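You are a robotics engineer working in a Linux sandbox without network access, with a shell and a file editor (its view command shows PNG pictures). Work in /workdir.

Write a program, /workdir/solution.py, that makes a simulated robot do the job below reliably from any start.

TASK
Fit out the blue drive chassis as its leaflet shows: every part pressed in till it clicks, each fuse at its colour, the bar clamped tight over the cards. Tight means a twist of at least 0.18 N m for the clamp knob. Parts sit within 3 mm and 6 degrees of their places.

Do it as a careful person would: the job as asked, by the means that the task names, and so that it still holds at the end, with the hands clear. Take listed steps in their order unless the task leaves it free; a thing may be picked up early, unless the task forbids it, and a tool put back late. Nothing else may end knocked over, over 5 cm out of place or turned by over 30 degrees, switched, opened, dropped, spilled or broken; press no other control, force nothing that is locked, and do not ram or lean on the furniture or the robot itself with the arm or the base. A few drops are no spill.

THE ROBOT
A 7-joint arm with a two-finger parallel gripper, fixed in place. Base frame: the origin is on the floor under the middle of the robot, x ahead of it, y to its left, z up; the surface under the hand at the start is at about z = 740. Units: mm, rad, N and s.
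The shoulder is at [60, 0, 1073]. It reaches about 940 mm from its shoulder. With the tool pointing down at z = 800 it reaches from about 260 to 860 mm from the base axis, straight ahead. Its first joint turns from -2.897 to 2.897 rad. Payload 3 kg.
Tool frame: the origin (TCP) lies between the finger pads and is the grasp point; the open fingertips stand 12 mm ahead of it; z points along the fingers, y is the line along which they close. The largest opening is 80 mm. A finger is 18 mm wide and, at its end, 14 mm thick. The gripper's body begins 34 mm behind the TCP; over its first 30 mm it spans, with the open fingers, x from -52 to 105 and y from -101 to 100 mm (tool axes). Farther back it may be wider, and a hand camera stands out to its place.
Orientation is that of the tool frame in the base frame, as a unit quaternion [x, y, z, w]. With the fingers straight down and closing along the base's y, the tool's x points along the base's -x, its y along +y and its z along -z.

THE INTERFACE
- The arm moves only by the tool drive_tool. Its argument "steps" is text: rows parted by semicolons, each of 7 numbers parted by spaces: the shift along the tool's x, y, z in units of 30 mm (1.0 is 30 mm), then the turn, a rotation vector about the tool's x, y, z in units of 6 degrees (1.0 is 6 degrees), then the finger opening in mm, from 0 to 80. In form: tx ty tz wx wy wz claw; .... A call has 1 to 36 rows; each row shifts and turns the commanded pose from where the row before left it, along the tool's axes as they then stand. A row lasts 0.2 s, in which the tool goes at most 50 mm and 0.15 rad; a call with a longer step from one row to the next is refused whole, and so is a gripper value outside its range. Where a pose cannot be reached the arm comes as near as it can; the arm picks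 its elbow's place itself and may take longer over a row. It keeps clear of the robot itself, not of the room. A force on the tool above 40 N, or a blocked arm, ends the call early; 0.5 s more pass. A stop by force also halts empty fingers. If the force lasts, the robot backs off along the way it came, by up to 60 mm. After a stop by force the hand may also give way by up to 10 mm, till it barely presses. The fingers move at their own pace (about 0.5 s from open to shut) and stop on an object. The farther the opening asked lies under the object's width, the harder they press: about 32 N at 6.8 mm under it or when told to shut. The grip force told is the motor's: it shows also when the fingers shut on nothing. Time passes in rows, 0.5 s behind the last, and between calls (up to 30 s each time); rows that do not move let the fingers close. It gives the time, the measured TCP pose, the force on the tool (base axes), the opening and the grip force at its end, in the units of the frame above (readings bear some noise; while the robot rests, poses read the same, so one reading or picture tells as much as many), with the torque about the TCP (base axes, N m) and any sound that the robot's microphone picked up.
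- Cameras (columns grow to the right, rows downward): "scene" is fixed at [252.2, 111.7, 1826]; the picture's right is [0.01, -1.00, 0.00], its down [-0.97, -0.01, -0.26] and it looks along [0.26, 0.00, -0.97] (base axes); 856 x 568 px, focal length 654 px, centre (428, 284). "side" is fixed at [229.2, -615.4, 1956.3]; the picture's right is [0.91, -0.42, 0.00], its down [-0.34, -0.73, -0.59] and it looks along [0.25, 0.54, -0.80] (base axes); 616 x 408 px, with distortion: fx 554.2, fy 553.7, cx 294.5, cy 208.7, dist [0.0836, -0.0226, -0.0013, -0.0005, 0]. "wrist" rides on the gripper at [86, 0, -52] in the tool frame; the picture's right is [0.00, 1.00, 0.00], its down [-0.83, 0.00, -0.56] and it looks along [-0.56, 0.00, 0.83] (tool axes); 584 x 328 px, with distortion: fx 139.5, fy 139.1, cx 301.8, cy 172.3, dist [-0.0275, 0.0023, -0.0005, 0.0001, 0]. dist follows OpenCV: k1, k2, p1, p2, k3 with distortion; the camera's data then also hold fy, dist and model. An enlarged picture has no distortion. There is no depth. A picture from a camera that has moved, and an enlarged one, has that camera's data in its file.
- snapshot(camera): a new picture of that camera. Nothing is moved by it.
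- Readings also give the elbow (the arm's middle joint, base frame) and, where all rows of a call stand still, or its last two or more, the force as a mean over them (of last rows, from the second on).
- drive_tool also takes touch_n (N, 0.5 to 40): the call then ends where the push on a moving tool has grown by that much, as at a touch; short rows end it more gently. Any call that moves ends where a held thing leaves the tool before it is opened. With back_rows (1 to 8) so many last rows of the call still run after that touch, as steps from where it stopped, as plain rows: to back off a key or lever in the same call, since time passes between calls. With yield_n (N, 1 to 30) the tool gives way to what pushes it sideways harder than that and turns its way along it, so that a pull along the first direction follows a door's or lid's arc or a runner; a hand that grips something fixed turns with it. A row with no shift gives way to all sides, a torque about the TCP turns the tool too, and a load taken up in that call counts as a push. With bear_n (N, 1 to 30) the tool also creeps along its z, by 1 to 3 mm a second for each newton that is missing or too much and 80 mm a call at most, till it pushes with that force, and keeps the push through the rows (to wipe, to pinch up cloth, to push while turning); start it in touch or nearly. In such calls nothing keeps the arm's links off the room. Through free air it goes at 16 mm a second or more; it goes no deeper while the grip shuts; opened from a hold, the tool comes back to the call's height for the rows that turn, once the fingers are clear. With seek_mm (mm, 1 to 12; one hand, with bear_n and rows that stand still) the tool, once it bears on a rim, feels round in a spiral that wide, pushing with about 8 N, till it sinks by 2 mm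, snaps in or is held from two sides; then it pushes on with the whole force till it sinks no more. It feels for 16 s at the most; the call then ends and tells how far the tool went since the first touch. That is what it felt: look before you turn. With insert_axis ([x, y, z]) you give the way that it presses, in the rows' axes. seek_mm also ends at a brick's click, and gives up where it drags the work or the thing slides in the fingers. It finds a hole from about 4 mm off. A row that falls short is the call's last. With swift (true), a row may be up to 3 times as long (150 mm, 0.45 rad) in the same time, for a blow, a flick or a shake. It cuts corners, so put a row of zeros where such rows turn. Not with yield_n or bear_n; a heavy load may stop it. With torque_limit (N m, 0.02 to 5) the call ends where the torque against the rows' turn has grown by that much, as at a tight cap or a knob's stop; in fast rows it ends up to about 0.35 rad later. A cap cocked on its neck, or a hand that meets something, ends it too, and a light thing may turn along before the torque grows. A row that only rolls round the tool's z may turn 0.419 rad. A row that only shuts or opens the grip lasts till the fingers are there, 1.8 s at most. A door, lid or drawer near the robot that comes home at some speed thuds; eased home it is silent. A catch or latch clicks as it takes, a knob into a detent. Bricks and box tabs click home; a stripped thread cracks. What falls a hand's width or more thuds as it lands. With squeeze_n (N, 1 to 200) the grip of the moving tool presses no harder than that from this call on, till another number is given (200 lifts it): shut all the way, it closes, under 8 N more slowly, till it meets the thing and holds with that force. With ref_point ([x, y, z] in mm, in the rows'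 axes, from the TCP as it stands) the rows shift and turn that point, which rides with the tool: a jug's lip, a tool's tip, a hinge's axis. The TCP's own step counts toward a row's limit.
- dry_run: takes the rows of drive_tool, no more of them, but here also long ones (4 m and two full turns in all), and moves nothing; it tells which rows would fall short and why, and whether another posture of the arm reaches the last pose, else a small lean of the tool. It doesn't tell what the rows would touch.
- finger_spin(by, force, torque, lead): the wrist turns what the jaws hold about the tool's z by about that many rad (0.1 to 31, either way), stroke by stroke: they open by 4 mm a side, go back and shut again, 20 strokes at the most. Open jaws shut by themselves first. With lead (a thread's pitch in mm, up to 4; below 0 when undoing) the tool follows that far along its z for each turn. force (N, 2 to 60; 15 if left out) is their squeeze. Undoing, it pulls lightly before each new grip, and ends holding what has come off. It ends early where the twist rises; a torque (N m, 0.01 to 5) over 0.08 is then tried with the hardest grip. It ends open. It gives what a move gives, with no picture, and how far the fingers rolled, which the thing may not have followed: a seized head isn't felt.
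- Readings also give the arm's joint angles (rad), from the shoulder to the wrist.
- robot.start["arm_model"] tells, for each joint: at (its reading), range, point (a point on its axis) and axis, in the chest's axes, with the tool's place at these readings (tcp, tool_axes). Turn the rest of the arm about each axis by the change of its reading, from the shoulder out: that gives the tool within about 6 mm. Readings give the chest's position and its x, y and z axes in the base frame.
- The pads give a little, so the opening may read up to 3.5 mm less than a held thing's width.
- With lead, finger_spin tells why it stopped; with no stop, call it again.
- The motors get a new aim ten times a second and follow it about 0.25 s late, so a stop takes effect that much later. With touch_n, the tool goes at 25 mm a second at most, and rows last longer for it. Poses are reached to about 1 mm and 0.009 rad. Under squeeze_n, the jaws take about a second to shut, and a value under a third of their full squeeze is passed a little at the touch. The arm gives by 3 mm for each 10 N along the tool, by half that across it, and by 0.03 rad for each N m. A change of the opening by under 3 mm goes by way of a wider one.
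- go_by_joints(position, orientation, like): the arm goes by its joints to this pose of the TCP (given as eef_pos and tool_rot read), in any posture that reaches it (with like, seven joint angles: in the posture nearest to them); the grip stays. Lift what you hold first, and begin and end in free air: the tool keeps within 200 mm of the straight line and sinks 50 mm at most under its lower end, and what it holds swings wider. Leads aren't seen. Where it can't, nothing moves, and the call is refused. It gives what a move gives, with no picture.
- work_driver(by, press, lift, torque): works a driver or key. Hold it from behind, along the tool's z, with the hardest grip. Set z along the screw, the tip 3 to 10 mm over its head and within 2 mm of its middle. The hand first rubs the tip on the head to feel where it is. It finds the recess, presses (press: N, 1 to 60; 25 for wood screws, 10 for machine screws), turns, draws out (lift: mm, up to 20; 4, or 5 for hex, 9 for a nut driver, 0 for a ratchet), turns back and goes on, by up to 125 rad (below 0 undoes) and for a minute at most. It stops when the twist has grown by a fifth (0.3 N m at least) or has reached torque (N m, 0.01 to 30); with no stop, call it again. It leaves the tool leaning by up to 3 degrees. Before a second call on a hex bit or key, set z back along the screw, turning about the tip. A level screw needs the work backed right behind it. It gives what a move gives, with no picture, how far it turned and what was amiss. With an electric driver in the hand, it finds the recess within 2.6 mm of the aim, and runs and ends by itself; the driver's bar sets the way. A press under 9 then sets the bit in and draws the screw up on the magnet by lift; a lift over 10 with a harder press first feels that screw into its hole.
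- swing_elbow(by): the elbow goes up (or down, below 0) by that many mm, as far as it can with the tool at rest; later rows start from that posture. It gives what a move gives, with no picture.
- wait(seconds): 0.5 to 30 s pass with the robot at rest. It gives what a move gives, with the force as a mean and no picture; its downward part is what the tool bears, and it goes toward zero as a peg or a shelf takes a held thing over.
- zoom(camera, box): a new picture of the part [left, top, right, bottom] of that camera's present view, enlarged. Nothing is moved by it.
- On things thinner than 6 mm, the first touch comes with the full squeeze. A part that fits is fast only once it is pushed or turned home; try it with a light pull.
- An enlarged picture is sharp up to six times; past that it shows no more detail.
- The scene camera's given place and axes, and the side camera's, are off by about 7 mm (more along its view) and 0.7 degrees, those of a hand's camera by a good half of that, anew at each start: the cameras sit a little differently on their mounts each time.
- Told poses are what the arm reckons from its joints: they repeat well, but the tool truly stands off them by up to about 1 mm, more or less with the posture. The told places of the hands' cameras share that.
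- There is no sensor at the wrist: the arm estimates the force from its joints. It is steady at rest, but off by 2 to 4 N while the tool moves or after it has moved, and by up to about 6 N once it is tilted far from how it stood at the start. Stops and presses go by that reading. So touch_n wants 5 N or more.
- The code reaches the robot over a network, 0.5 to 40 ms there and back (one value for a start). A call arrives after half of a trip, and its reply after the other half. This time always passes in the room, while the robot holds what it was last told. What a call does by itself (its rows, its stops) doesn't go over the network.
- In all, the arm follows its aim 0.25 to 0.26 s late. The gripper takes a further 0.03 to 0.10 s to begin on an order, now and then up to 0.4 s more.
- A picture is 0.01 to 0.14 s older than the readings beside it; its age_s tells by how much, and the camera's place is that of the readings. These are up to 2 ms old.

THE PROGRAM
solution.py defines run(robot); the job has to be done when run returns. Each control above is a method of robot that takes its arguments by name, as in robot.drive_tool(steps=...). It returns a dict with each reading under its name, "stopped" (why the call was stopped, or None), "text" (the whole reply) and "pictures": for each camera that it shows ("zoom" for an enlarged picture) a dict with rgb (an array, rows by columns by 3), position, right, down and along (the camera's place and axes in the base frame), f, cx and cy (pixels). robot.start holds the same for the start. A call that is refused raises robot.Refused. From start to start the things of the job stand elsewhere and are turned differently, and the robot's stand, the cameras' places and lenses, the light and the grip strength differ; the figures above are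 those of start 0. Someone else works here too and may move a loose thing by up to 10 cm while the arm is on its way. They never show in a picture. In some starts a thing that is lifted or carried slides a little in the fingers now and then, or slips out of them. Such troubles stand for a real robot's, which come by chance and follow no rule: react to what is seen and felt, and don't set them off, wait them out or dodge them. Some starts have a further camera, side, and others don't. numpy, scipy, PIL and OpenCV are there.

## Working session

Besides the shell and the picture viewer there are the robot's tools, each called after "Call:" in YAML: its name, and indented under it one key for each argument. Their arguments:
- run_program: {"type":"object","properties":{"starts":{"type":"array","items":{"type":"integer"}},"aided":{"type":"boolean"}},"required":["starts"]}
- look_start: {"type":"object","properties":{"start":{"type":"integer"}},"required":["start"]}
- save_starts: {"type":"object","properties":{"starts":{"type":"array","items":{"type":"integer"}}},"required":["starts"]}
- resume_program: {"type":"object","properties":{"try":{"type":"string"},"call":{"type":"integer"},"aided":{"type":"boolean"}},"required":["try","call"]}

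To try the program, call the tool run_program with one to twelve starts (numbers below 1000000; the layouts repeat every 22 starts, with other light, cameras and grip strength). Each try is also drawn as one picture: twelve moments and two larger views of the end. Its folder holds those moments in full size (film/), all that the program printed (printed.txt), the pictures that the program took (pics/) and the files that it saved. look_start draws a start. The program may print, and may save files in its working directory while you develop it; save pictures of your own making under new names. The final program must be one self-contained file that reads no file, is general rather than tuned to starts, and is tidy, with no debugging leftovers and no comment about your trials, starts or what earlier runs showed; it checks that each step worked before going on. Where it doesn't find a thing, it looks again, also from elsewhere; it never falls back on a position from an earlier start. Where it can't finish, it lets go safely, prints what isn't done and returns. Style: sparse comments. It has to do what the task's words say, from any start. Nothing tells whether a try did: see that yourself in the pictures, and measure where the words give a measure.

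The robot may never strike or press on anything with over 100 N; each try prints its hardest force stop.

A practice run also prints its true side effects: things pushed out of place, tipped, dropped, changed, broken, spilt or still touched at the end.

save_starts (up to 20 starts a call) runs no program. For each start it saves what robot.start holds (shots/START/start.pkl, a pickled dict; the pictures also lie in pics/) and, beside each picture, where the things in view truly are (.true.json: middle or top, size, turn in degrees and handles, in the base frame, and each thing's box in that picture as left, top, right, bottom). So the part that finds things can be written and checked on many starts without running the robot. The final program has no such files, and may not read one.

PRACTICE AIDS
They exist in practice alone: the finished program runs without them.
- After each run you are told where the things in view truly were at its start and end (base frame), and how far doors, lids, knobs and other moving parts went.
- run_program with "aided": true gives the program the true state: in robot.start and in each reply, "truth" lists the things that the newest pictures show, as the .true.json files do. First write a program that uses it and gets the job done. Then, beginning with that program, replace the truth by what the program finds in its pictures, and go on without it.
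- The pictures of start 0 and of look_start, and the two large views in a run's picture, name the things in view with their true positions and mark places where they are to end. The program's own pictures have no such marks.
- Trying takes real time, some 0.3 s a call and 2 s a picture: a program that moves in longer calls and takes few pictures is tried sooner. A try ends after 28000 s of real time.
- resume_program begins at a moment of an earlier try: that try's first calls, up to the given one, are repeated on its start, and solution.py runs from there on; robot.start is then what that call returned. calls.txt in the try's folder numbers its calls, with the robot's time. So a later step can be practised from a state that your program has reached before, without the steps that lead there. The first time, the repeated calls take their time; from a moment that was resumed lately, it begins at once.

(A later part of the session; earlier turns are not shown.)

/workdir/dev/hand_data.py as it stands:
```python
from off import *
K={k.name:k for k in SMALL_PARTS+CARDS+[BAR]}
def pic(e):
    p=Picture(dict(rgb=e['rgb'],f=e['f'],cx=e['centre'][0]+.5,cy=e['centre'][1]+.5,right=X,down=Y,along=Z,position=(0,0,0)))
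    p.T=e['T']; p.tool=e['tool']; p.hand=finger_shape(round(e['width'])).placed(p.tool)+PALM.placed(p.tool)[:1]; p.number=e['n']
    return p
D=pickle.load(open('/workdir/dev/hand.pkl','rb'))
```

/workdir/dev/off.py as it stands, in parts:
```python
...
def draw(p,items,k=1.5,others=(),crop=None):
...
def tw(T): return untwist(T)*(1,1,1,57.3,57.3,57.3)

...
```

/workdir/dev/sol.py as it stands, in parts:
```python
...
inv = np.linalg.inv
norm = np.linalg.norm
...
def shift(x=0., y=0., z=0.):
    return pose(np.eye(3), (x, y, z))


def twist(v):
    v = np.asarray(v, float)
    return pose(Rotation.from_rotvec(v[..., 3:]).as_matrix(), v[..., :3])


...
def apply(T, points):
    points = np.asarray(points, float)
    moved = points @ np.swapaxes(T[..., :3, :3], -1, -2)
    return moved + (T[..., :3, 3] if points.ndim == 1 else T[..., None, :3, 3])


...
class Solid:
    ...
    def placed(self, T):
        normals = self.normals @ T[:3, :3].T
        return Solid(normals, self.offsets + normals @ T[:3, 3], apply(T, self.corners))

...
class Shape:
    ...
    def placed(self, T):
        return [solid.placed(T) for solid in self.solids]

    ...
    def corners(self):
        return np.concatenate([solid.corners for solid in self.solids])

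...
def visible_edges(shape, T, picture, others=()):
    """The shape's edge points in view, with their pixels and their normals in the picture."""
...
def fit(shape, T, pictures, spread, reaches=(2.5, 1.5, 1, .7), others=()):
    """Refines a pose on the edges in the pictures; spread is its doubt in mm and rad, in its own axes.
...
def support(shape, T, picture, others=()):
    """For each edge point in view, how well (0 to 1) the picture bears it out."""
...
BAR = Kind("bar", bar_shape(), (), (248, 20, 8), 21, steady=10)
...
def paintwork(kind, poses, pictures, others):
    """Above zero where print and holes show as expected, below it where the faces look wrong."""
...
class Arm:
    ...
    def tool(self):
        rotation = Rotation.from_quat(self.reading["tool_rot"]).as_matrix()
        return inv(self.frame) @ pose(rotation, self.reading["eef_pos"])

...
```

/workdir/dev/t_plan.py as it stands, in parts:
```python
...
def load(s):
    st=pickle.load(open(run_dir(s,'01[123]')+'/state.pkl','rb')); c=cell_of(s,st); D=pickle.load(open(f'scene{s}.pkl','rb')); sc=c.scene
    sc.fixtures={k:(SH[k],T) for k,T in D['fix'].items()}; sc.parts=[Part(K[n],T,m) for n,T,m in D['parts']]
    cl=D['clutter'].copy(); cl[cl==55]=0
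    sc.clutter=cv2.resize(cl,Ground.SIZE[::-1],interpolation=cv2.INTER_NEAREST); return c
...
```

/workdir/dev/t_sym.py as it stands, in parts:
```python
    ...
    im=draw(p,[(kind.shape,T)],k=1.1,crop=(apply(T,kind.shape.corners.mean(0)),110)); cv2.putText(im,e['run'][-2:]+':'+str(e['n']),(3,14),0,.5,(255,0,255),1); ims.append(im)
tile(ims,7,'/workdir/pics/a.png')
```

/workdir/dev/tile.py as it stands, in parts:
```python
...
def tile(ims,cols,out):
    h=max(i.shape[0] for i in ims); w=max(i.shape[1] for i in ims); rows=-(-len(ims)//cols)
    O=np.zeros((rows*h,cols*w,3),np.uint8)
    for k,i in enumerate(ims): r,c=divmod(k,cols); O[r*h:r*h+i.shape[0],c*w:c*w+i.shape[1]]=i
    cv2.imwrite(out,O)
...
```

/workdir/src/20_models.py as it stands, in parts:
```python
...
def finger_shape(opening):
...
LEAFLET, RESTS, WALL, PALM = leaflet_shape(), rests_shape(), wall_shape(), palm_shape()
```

```bash
cd /workdir/dev; cat > t_hand2.py <<'E'
from hand_data import *
from multiprocessing import Pool
ASIDE={'014_start0':-.2,'015_start2':1.05,'015_start6':-.55,'015_start8':1.0,'015_start10':-.9}
def pic2(e):
    p=pic(e); p.tool=p.tool@shift(y=ASIDE[e['run']]); p.hand=finger_shape(round(e['width'])).placed(p.tool)+PALM.placed(p.tool)[:1]; return p
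def trial(kind,grasp,p,x,z,a):
    T0=p.tool@inv(grasp); closing=abs(grasp[:3,1]); down=T0[2,:3]**2
    spread=np.r_[.35+.1*closing+1.0*down*(1-closing), .008+.03*closing]
    T=fit(kind.shape,p.tool@twist((x,0,z,0,np.radians(a),0))@inv(grasp),[p],spread,(2,1.2,.8,.6))[0]
    marks=support(kind.shape,T,p); across=abs(visible_edges(kind.shape,T,p)[2][:,1])>.7
    return dict(T=T,d=tw(inv(p.tool)@T@grasp),cs=marks[across].sum(),cn=across.sum(),ss=marks[~across].sum(),sn=(~across).sum(),paint=paintwork(kind,[T],[p],()),down=-p.tool[2,:3])
def one(e):
    p=pic2(e); kind=K[e['kind']]
    if kind is BAR: return [trial(kind,e['grasp'],p,0,0,0)]
    return [trial(kind,e['grasp'],p,*s) for s in [(0,0,0)]+list(product((0,-4,4),(-3,0,3,6,9),(0,-8,8,-16,16,-24,24)))]
if __name__=='__main__':
    t=time.time(); R=Pool(2).map(one,D,chunksize=4); pickle.dump(R,open('hand_r2.pkl','wb')); print(time.time()-t)
E
OMP_NUM_THREADS=1 timeout 570 python3 t_hand2.py
```

```text
160.68243551254272
```

```bash
cd /workdir/dev; cat > t_hand3.py <<'E'
from t_hand2 import *
R=pickle.load(open('hand_r2.pkl','rb'))
def merit(r): return .5*r['cs']/(r['cn']+4)+.5*r['ss']/(r['sn']+4)+r['paint']
def pen(r,kind,e):
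    d=r['d']; g=r['down']; t=d[:3]*(1,0,1); al=t@g; ac=norm(t-al*g)
    return .008*abs(al)*(1 if al>0 else 2.5)+.02*ac+.006*abs(d[4])
if __name__=='__main__':
    ims=[]
    for name in K:
        m=np.array([merit(r[0]) for e,r in zip(D,R) if e['kind']==name]); d=np.array([r[0]['d'] for e,r in zip(D,R) if e['kind']==name])
        print(name,len(m),np.percentile(m,[0,10,50,90]),np.median(d,0),np.median(abs(d-np.median(d,0)),0))
    for e,r in zip(D,R):
        b=max(r,key=lambda x:merit(x)-pen(x,0,e)); gain=merit(b)-pen(b,0,e)-merit(r[0])+pen(r[0],0,e)
        if gain>.03 or merit(r[0])<.5:
            print(e['run'][-7:],e['n'],e['kind'],e['k'],'%.2f'%merit(r[0]),r[0]['d'][[0,2,4]].round(1),'best %.2f gain %.2f'%(merit(b),gain),b['d'][[0,2,4]].round(1),'g',b['down'].round(1))
E
python3 t_hand3.py
```

```text
yellow fuse 36 [-0.13  0.21  0.68  0.84] [ 0.02  0.05 -0.05  0.   -0.08 -0.01] [0.06 0.08 0.26 0.08 0.44 0.05]
green fuse 56 [-0.18  0.3   0.66  0.75] [ 0.   -0.02  0.01  0.01 -0.11 -0.01] [0.11 0.05 0.23 0.05 0.52 0.03]
orange fuse 28 [0.19 0.62 0.73 0.88] [ 0.    0.01 -0.04 -0.02 -0.45  0.01] [0.11 0.06 0.27 0.04 0.28 0.02]
relay 27 [0.19 0.59 0.76 0.89] [-0.01 -0.04 -0.19  0.01  0.09 -0.01] [0.06 0.06 0.33 0.06 0.89 0.04]
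terminal block 43 [0.05 0.67 0.89 1.01] [ 0.02 -0.05  0.04  0.01  0.12 -0.01] [0.08 0.04 0.33 0.07 0.45 0.04]
knob 18 [0.05 0.45 0.57 0.71] [ 0.02 -0.02 -0.51 -0.07  0.19 -0.  ] [0.09 0.04 0.53 0.1  0.43 0.01]
main card 14 [0.24 0.39 0.54 0.77] [-0.02  0.05  0.14 -0.31 -0.48  0.08] [0.08 0.1  0.15 0.16 0.16 0.1 ]
axis card 79 [-0.15  0.12  0.56  0.75] [ 0.    0.02 -0.08 -0.12 -0.19  0.04] [0.04 0.04 0.29 0.21 0.3  0.11]
bar 8 [0.05 0.19 0.39 0.52] [-0.01 -0.06 -0.31  0.    0.09 -0.03] [0.01 0.07 0.21 0.   0.19 0.03]
_start0 48 main card 0 0.39 [-0.   0.2 -0.5] best 0.54 gain 0.05 [ 0.2  0.7 14.7] g [0. 0. 1.]
_start0 56 axis card 0 0.27 [-0.   0.4 -0.6] best 0.42 gain 0.06 [ 0.1  0.3 15.5] g [0. 0. 1.]
_start0 57 axis card 1 0.48 [-0.  -0.3  1.3] best 0.48 gain -0.00 [-0.  -0.3  1.3] g [0. 0. 1.]
_start0 64 axis card 0 0.29 [ 0.   0.4 -0.4] best 0.55 gain 0.19 [-0.2  2.3  7.6] g [ 0.1 -0.   1. ]
_start0 69 yellow fuse 1 0.64 [ 0.   0.4 -0.2] best 0.80 gain 0.04 [ 4.1 -2.1  0.4] g [ 0. -0.  1.]
_start0 78 green fuse 0 0.55 [0.1 0.6 0.5] best 0.67 gain 0.04 [ 3.9 -0.9 -0.5] g [ 0.1 -0.   1. ]
_start0 82 orange fuse 0 0.66 [0.1 0.6 0.3] best 0.84 gain 0.08 [ 3.9 -1.2  0.7] g [ 0.1 -0.   1. ]
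_start0 103 relay 1 0.19 [-0.  -0.2  0.4] best 0.79 gain 0.58 [0.1 3.9 0.5] g [-0. -0.  1.]
_start0 104 relay 2 0.23 [ 0.  -0.2  0.1] best 0.82 gain 0.56 [0.2 3.8 0.5] g [ 0. -0.  1.]
_start2 77 axis card 1 0.41 [-0.4 -0.5  0.7] best 0.41 gain 0.00 [-0.4 -0.5  0.7] g [0.7 0.  0.7]
_start2 78 axis card 2 0.38 [ 0.1  0.1 -1.1] best 0.38 gain -0.00 [ 0.1  0.1 -1.1] g [0.2 0.  1. ]
_start2 96 axis card 1 0.41 [-0.2 -0.4  1.6] best 0.41 gain -0.00 [-0.2 -0.4  1.6] g [0.7 0.  0.7]
_start2 101 axis card 0 -0.15 [-0.2  0.6 -0.6] best -0.15 gain 0.00 [-0.2  0.6 -0.6] g [-0.6  0.   0.8]
_start2 102 axis card 1 -0.04 [ 0.   0.  -0.1] best -0.04 gain 0.00 [ 0.   0.  -0.1] g [ 0.8 -0.   0.6]
_start2 103 axis card 2 -0.13 [ 0.   0.1 -0.4] best -0.13 gain 0.00 [ 0.   0.1 -0.4] g [ 0.1 -0.   1. ]
_start2 177 yellow fuse 0 0.22 [ 0.3  0.2 -1. ] best 0.55 gain 0.27 [-0.5 -2.7  0.4] g [-0.7 -0.   0.7]
_start2 178 yellow fuse 1 -0.13 [-0.4  0.2  0.7] best 0.37 gain 0.44 [-0.4 -2.4 -0.3] g [-0.7 -0.   0.7]
_start2 179 yellow fuse 2 -0.06 [-0.2 -0.   0.4] best 0.38 gain 0.37 [-0.4 -2.4 -0.3] g [-0.7  0.   0.7]
_start2 184 yellow fuse 0 0.44 [-0.4  0.   0.6] best 0.44 gain -0.00 [-0.4  0.   0.6] g [-0.8  0.   0.6]
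_start2 185 yellow fuse 1 0.37 [-0.2 -0.3  0.2] best 0.37 gain 0.00 [-0.2 -0.3  0.2] g [ 0.6 -0.   0.8]
_start2 186 yellow fuse 2 0.23 [-0.2 -0.3  0.9] best 0.23 gain -0.00 [-0.2 -0.3  0.9] g [-0.7  0.   0.8]
_start2 192 yellow fuse 0 0.68 [-0.1 -0.8 -0.2] best 0.89 gain 0.18 [ 0.  -2.1 -1.3] g [ 0. -0.  1.]
_start2 193 yellow fuse 1 0.62 [ 0.  -0.6  0.8] best 0.91 gain 0.26 [ 0.1 -2.1 -1.2] g [-0. -0.  1.]
_start2 208 green fuse 0 0.42 [ 0.1  0.4 -0.7] best 0.42 gain 0.00 [ 0.1  0.4 -0.7] g [-0.7  0.   0.7]
_start2 215 green fuse 1 0.42 [-0.1 -0.2  0.3] best 0.42 gain 0.00 [-0.1 -0.2  0.3] g [0.7 0.  0.7]
_start2 220 green fuse 0 -0.13 [-0.   0.1 -0.2] best 0.20 gain 0.26 [-0.2 -2.7 -0.6] g [-0.8  0.   0.6]
_start2 221 green fuse 1 0.17 [-0.1  0.   0. ] best 0.48 gain 0.24 [-0.2 -2.5 -0.8] g [-0.4 -0.   0.9]
_start2 222 green fuse 2 0.24 [-0.2 -0.1  0.3] best 0.50 gain 0.19 [-0.2 -2.5 -0.8] g [-0.4 -0.   0.9]
_start2 238 relay 1 0.87 [-0.1 -0.7 -1.7] best 0.91 gain 0.04 [ 0.  -1.3  0.5] g [0. 0. 1.]
_start2 259 terminal block 0 0.05 [ 0.4  0.4 -0.4] best 0.56 gain 0.38 [-4.7 -0.8  0.6] g [ 0.6 -0.   0.8]
_start2 260 terminal block 1 0.14 [-0. -0. -0.] best 0.60 gain 0.33 [-4.7 -0.7  0.5] g [0.6 0.  0.8]
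_start2 265 terminal block 0 0.83 [-0.1 -1.  -0.2] best 0.93 gain 0.03 [-3.9  1.2  0.3] g [ 0. -0.  1.]
_start2 269 bar 0 0.42 [-0.  -0.   0.1] best 0.42 gain -0.00 [-0.  -0.   0.1] g [-0. -0.  1.]
_start2 270 bar 1 0.39 [-0.  -0.2  0.3] best 0.39 gain 0.00 [-0.  -0.2  0.3] g [ 0. -0.  1.]
_start6 48 axis card 0 0.48 [-0.   0.  -0.5] best 0.48 gain -0.00 [-0.   0.  -0.5] g [-0. -0.  1.]
_start6 49 axis card 1 0.19 [-0.  -0.5  0.8] best 0.48 gain 0.25 [ 0.   6.6 -0.2] g [0. 0. 1.]
_start6 50 axis card 2 0.12 [-0.  -0.5  0.3] best 0.52 gain 0.35 [-0.   6.6 -0.4] g [ 0. -0.  1.]
_start6 53 axis card 0 0.44 [-0.  -0.  -0.6] best 0.44 gain 0.00 [-0.  -0.  -0.6] g [ 0. -0.  1.]
_start6 57 axis card 0 0.45 [-0.   0.2 -0.4] best 0.45 gain 0.00 [-0.   0.2 -0.4] g [ 0. -0.  1.]
_start6 61 axis card 0 0.45 [-0.1  0.3 -0.4] best 0.45 gain 0.00 [-0.1  0.3 -0.4] g [ 0. -0.  1.]
_start6 62 axis card 1 0.30 [0.  0.8 0.4] best 0.48 gain 0.13 [ 0.   7.6 -0.1] g [-0.  0.  1.]
_start6 63 axis card 2 0.22 [0.  0.5 0.1] best 0.49 gain 0.22 [ 0.   7.4 -0.3] g [-0. -0.  1.]
_start6 67 yellow fuse 1 0.59 [ 0.   0.1 -0.1] best 0.85 gain 0.14 [ 4.2 -2.2  1.3] g [-0. -0.  1.]
_start6 70 green fuse 0 -0.11 [-0.1  0.   0.5] best 0.21 gain 0.15 [-4.1 -0.4 15.7] g [-0.1  0.   1. ]
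_start6 71 green fuse 1 -0.18 [-0.1  0.1  0.5] best 0.22 gain 0.30 [-3.9 -3.  -0.5] g [-0.8 -0.   0.6]
_start6 83 green fuse 1 0.66 [-0.1 -0.2  0.2] best 0.75 gain 0.05 [ 0.4  0.3 -6.9] g [ 0.5 -0.   0.9]
_start6 106 green fuse 0 0.49 [-0.1 -0.1  0.6] best 0.49 gain 0.00 [-0.1 -0.1  0.6] g [-0.8  0.   0.6]
_start6 114 green fuse 0 0.31 [ 0.  -0.1  0.3] best 0.31 gain -0.00 [ 0.  -0.1  0.3] g [-0.8 -0.   0.6]
_start6 115 green fuse 1 0.37 [-0.1  0.   0.1] best 0.37 gain 0.00 [-0.1  0.   0.1] g [-0.1 -0.   1. ]
_start6 135 orange fuse 0 0.68 [0.1 0.2 0.1] best 0.83 gain 0.09 [0.6 0.9 8. ] g [0.5 0.  0.9]
_start6 142 orange fuse 1 0.60 [ 0.  -0.1 -0.1] best 0.81 gain 0.07 [ 4.  -2.9 -0.8] g [0.2 0.  1. ]
_start6 156 relay 1 0.61 [0.  0.3 0.1] best 0.82 gain 0.10 [ 3.8 -1.5 -0.9] g [0.1 0.  1. ]
_start6 175 bar 0 0.05 [ 0.  -0.2 -0.1] best 0.05 gain -0.00 [ 0.  -0.2 -0.1] g [ 0. -0.  1.]
_start6 176 bar 1 0.29 [-0.  -1.2  0.2] best 0.29 gain -0.00 [-0.  -1.2  0.2] g [ 0. -0.  1.]
_start6 183 knob 0 0.48 [0.  0.8 0.2] best 0.52 gain 0.02 [ 0.8  0.8 -0.6] g [-0.3 -0.   1. ]
_start6 184 knob 1 0.54 [ 0.   0.9 -0.1] best 0.62 gain 0.06 [ 0.7  0.8 -0.7] g [-0.3 -0.   1. ]
_start6 189 knob 0 0.38 [ 0.1 -0.1 -0.4] best 0.38 gain 0.00 [ 0.1 -0.1 -0.4] g [ 0. -0.  1.]
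_start6 190 knob 1 0.57 [ 0.  -0.4 -0.3] best 0.73 gain 0.03 [ 4.  -2.7  1.3] g [0. 0. 1.]
_start8 46 main card 0 0.54 [-0.1 -1.  -0.4] best 0.66 gain 0.03 [-4.1  1.6 -1.3] g [ 0. -0.  1.]
_start8 66 main card 0 0.39 [-0.1  0.2 -0.2] best 0.76 gain 0.31 [-0.6 -2.  -1.8] g [-0.7 -0.   0.7]
_start8 67 main card 1 0.24 [0.4 0.5 0.1] best 0.43 gain 0.07 [-3.9 -0.2  2.3] g [0.7 0.  0.7]
_start8 77 axis card 1 0.55 [-0.   1.1 -0.9] best 0.61 gain 0.05 [-0.   2.8  0. ] g [-0.1  0.   1. ]
_start8 78 axis card 2 0.53 [ 0.   1.1 -0.6] best 0.62 gain 0.08 [-0.   2.8  0. ] g [0. 0. 1.]
_start8 117 axis card 1 0.49 [-0.   0.3 -0.1] best 0.59 gain 0.08 [-0.1  1.9  0.4] g [0. 0. 1.]
_start8 118 axis card 2 0.48 [-0.   0.2 -0.5] best 0.65 gain 0.16 [-0.1  1.9  0.5] g [-0.  0.  1.]
_start8 182 axis card 0 -0.07 [-0.1 -0.3 -0.2] best 0.32 gain 0.26 [ 0.3  4.  14.7] g [0.3 0.1 1. ]
_start8 193 axis card 0 0.12 [ 0.  -0.2  1. ] best 0.44 gain 0.21 [-0.2  2.7 15.1] g [ 0.2 -0.1  1. ]
_start8 205 axis card 0 0.01 [-0.  -0.7  1. ] best 0.31 gain 0.19 [ 0.   3.2 15.5] g [0.3 0.  1. ]
_start8 249 axis card 0 0.03 [-0.1 -0.1 -0.3] best 0.42 gain 0.26 [-0.1  3.  15.2] g [ 0.2 -0.1  1. ]
_start8 260 axis card 0 -0.07 [-0.1  0.3 -1.3] best 0.27 gain 0.18 [-0.2  5.4 16.2] g [0.3 0.1 1. ]
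_start8 332 yellow fuse 0 0.21 [-0.  -0.1  0.1] best 0.42 gain 0.14 [-0.  -3.6  0.2] g [0. 0. 1.]
_start8 333 yellow fuse 1 0.23 [-0.   0.2 -0.2] best 0.83 gain 0.33 [  3.8  -2.7 -24.4] g [-0.5 -0.   0.9]
_start8 338 yellow fuse 0 0.76 [ 0.1 -0.3 -0.8] best 0.89 gain 0.10 [0.1 0.1 8. ] g [0.5 0.  0.9]
_start8 382 green fuse 0 0.36 [ 0.6 -0.8 -0.3] best 0.62 gain 0.23 [ 0.3  0.1 -7.5] g [-0.7  0.   0.7]
_start8 383 green fuse 1 0.69 [-0.6 -0.3 -1.2] best 0.77 gain 0.06 [ 0.3  0.1 -6.9] g [ 0.5 -0.   0.8]
_start8 401 green fuse 1 0.68 [ 0.2  0.2 -0.1] best 0.79 gain 0.06 [ 1.1  1.  -7.6] g [ 0.6 -0.   0.8]
_start8 407 green fuse 1 0.28 [ 0.6  0.6 -0.1] best 0.74 gain 0.40 [ 0.4  3.4 -0.6] g [ 0.5 -0.   0.8]
_start8 419 green fuse 1 0.72 [ 0.7  0.7 -0.9] best 0.80 gain 0.03 [ 1.3  1.4 -6.9] g [ 0.5 -0.   0.8]
_start8 451 orange fuse 0 0.19 [-0.1  0.5 -0.7] best 0.57 gain 0.32 [ 0.2 -1.  -7. ] g [-0.7 -0.   0.7]
_start8 493 orange fuse 1 0.71 [ 0.   0.1 -0.5] best 0.79 gain 0.03 [ 0.8  0.8 -7. ] g [ 0.5 -0.   0.8]
_start8 517 terminal block 1 0.59 [-0.  -0.3  0.3] best 0.96 gain 0.35 [0.  3.3 0.4] g [0. 0. 1.]
_start8 518 terminal block 2 0.52 [-0.1  0.1  0.6] best 0.97 gain 0.42 [0.  3.2 0.4] g [0. 0. 1.]
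_start8 527 bar 0 0.40 [ 0.  -0.4 -0.1] best 0.40 gain 0.00 [ 0.  -0.4 -0.1] g [-0.  0.  1.]
_start8 528 bar 1 0.42 [-0.  -0.4  0.5] best 0.42 gain 0.00 [-0.  -0.4  0.5] g [ 0. -0.  1.]
start10 47 main card 0 0.49 [-0.   0.3 -0.5] best 0.49 gain 0.00 [-0.   0.3 -0.5] g [-0. -0.  1.]
start10 48 main card 1 0.39 [ 0.   0.3 -0.6] best 0.39 gain 0.00 [ 0.   0.3 -0.6] g [-0. -0.  1.]
start10 51 axis card 0 0.35 [ 0.  -0.1  0. ] best 0.35 gain 0.00 [ 0.  -0.1  0. ] g [-0.1 -0.   1. ]
start10 52 axis card 1 0.31 [ 0.1 -0.1 -0. ] best 0.31 gain 0.00 [ 0.1 -0.1 -0. ] g [-0.1 -0.   1. ]
start10 55 axis card 0 0.44 [-0.1 -0.2 -0.5] best 0.56 gain 0.03 [-3.9  1.3  0.2] g [-0. -0.  1.]
start10 56 axis card 1 0.46 [ 0.  -0.1 -0.2] best 0.46 gain 0.00 [ 0.  -0.1 -0.2] g [0. 0. 1.]
start10 59 axis card 0 0.46 [-0.1 -0.1 -0.4] best 0.46 gain 0.00 [-0.1 -0.1 -0.4] g [-0. -0.  1.]
start10 60 axis card 1 0.47 [-0.  -0.1 -0.2] best 0.57 gain 0.02 [-3.9  1.4  0.7] g [0. 0. 1.]
start10 75 yellow fuse 0 0.15 [-0.  -0.4 -0.3] best 0.70 gain 0.28 [  3.9  -2.9 -25.2] g [-0. -0.  1.]
start10 76 yellow fuse 1 0.23 [ 0.  -0.4 -0.1] best 0.67 gain 0.27 [-3.8  0.7 15.9] g [-0.3 -0.   1. ]
start10 133 orange fuse 2 0.54 [-0.  -0.1 -1. ] best 0.69 gain 0.10 [0.2 0.8 7.8] g [ 0.2 -0.   1. ]
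start10 160 bar 0 0.25 [ 0.   0.4 -0.3] best 0.25 gain -0.00 [ 0.   0.4 -0.3] g [-0.  0.  1.]
start10 164 knob 0 0.49 [-0.1 -0.5  0.6] best 0.49 gain -0.00 [-0.1 -0.5  0.6] g [0. 0. 1.]
start10 168 knob 0 0.05 [ 0.2 -1.1 -0.7] best 0.21 gain 0.17 [-0.9 -0.7 -0. ] g [-0.6 -0.   0.8]
start10 169 knob 1 0.70 [ 0.1 -1.2 -0.2] best 0.77 gain 0.08 [-0.9 -0.8 -0.1] g [-0.6 -0.   0.8]
```

```bash
cd /workdir/dev; cat > v_hand2.py <<'E'
from t_hand3 import *
import sys
ims=[]
for s in sys.argv[1].split():
    run,n=s.split(':')
    for e,r in zip(D,R):
        if e['run'].endswith('start'+run) and e['n']==int(n):
            b=max(r,key=lambda x:merit(x)-pen(x,0,e)); p=pic2(e); kind=K[e['kind']]
            for q in (r[0],b):
                im=draw(p,[(kind.shape,q['T'])],k=1.3,crop=(apply(r[0]['T'],kind.shape.corners.mean(0)),130)); cv2.putText(im,s+' %.2f %.2f %.2f'%(q['cs']/(q['cn']+4),q['ss']/(q['sn']+4),q['paint']),(3,14),0,.5,(255,0,255),1); ims.append(im)
tile(ims,6,'/workdir/pics/a.png')
E
python3 v_hand2.py "0:48 0:56 0:64 6:49 6:62 6:70 8:182 8:193 8:332 8:333 10:75 10:76"
```

```text
(no output)
```

View /workdir/pics/a.png

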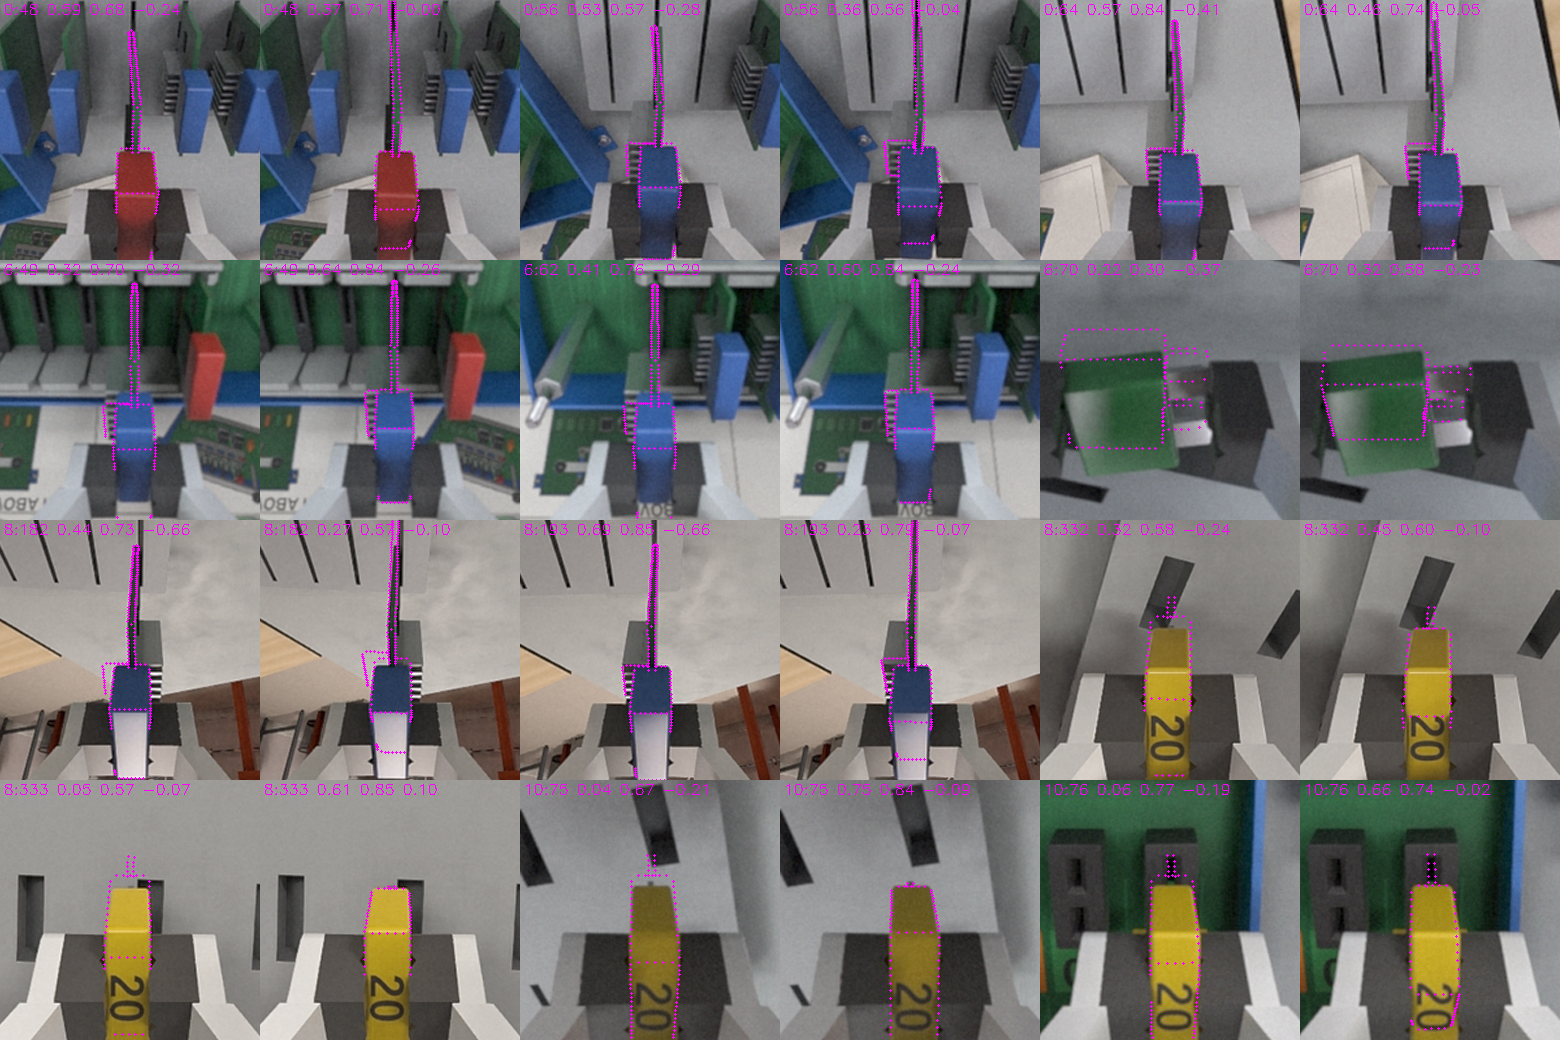

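```bash
cd /workdir; for r in 014_start0 015_start2 015_start6 015_start8 015_start10; do echo == $r; grep -n -E "left the|slip|thud" runs/$r/log.txt | sed -E 's/ q \[[^]]*\]//' | cut -c1-260 | head -24; done
```

```text
== 014_start0
524:# TROUBLE the terminal block slipped out of the fingers
525:642.8 [ -54.59 -101.95   67.25] tilt [ 0.06 -6.07] yaw -0.2 err [  0.26  -0.14 -18.62] F [0.3, -0.3, 0.7] w 0.0 25.1 stopped in row 1: the held thing left the tool; the commanded pose is now the measured one
== 015_start2
== 015_start6
964:1500.0 [  39.41 -110.41  174.06] tilt [ 0.32 -0.42] yaw -47.2 err [263.45  58.73 146.42] F [-1.1, -2.1, 0.4] w 0.0 33.1 stops so far: 3, the hardest at 46 N stopped in row 3: the held thing left the tool; the commanded pose is now the measured one
== 015_start8
2236:3207.4 [-47.07 -70.83  92.  ] tilt [40.17 -4.24] yaw -30.7 err [-35.46 214.83  39.9 ] F [-2.3, -1.1, -0.2] w 0.0 20.3 stops so far: 5, the hardest at 49 N stopped in row 13: the held thing left the tool; the commanded pose is now the measured one
2237:# TROUBLE the orange fuse slipped out of the fingers
2689:3850.3 [ 41.83 110.26 124.18] tilt [-0.68 -0.73] yaw 53.3 err [-0.35 -0.49 -0.8 ] F [-0.4, -0.7, -1.5] w 41.9 0.2 stops so far: 5, the hardest at 49 N fingers rolled: 3.386 strokes: 5 stopped: it turns too hard, or the strokes slip, at about 0.26 N m
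2705:3872.9 [ 45.34 107.82 164.47] tilt [0.74 0.07] yaw -67.0 err [-0.16 -4.22 28.33] F [-0.6, 0.2, -2.6] w 0.0 18.4 stops so far: 5, the hardest at 49 N stopped in row 4: the held thing left the tool; the commanded pose is now the measured one
2706:# TROUBLE the knob slipped out of the fingers
== 015_start10
```

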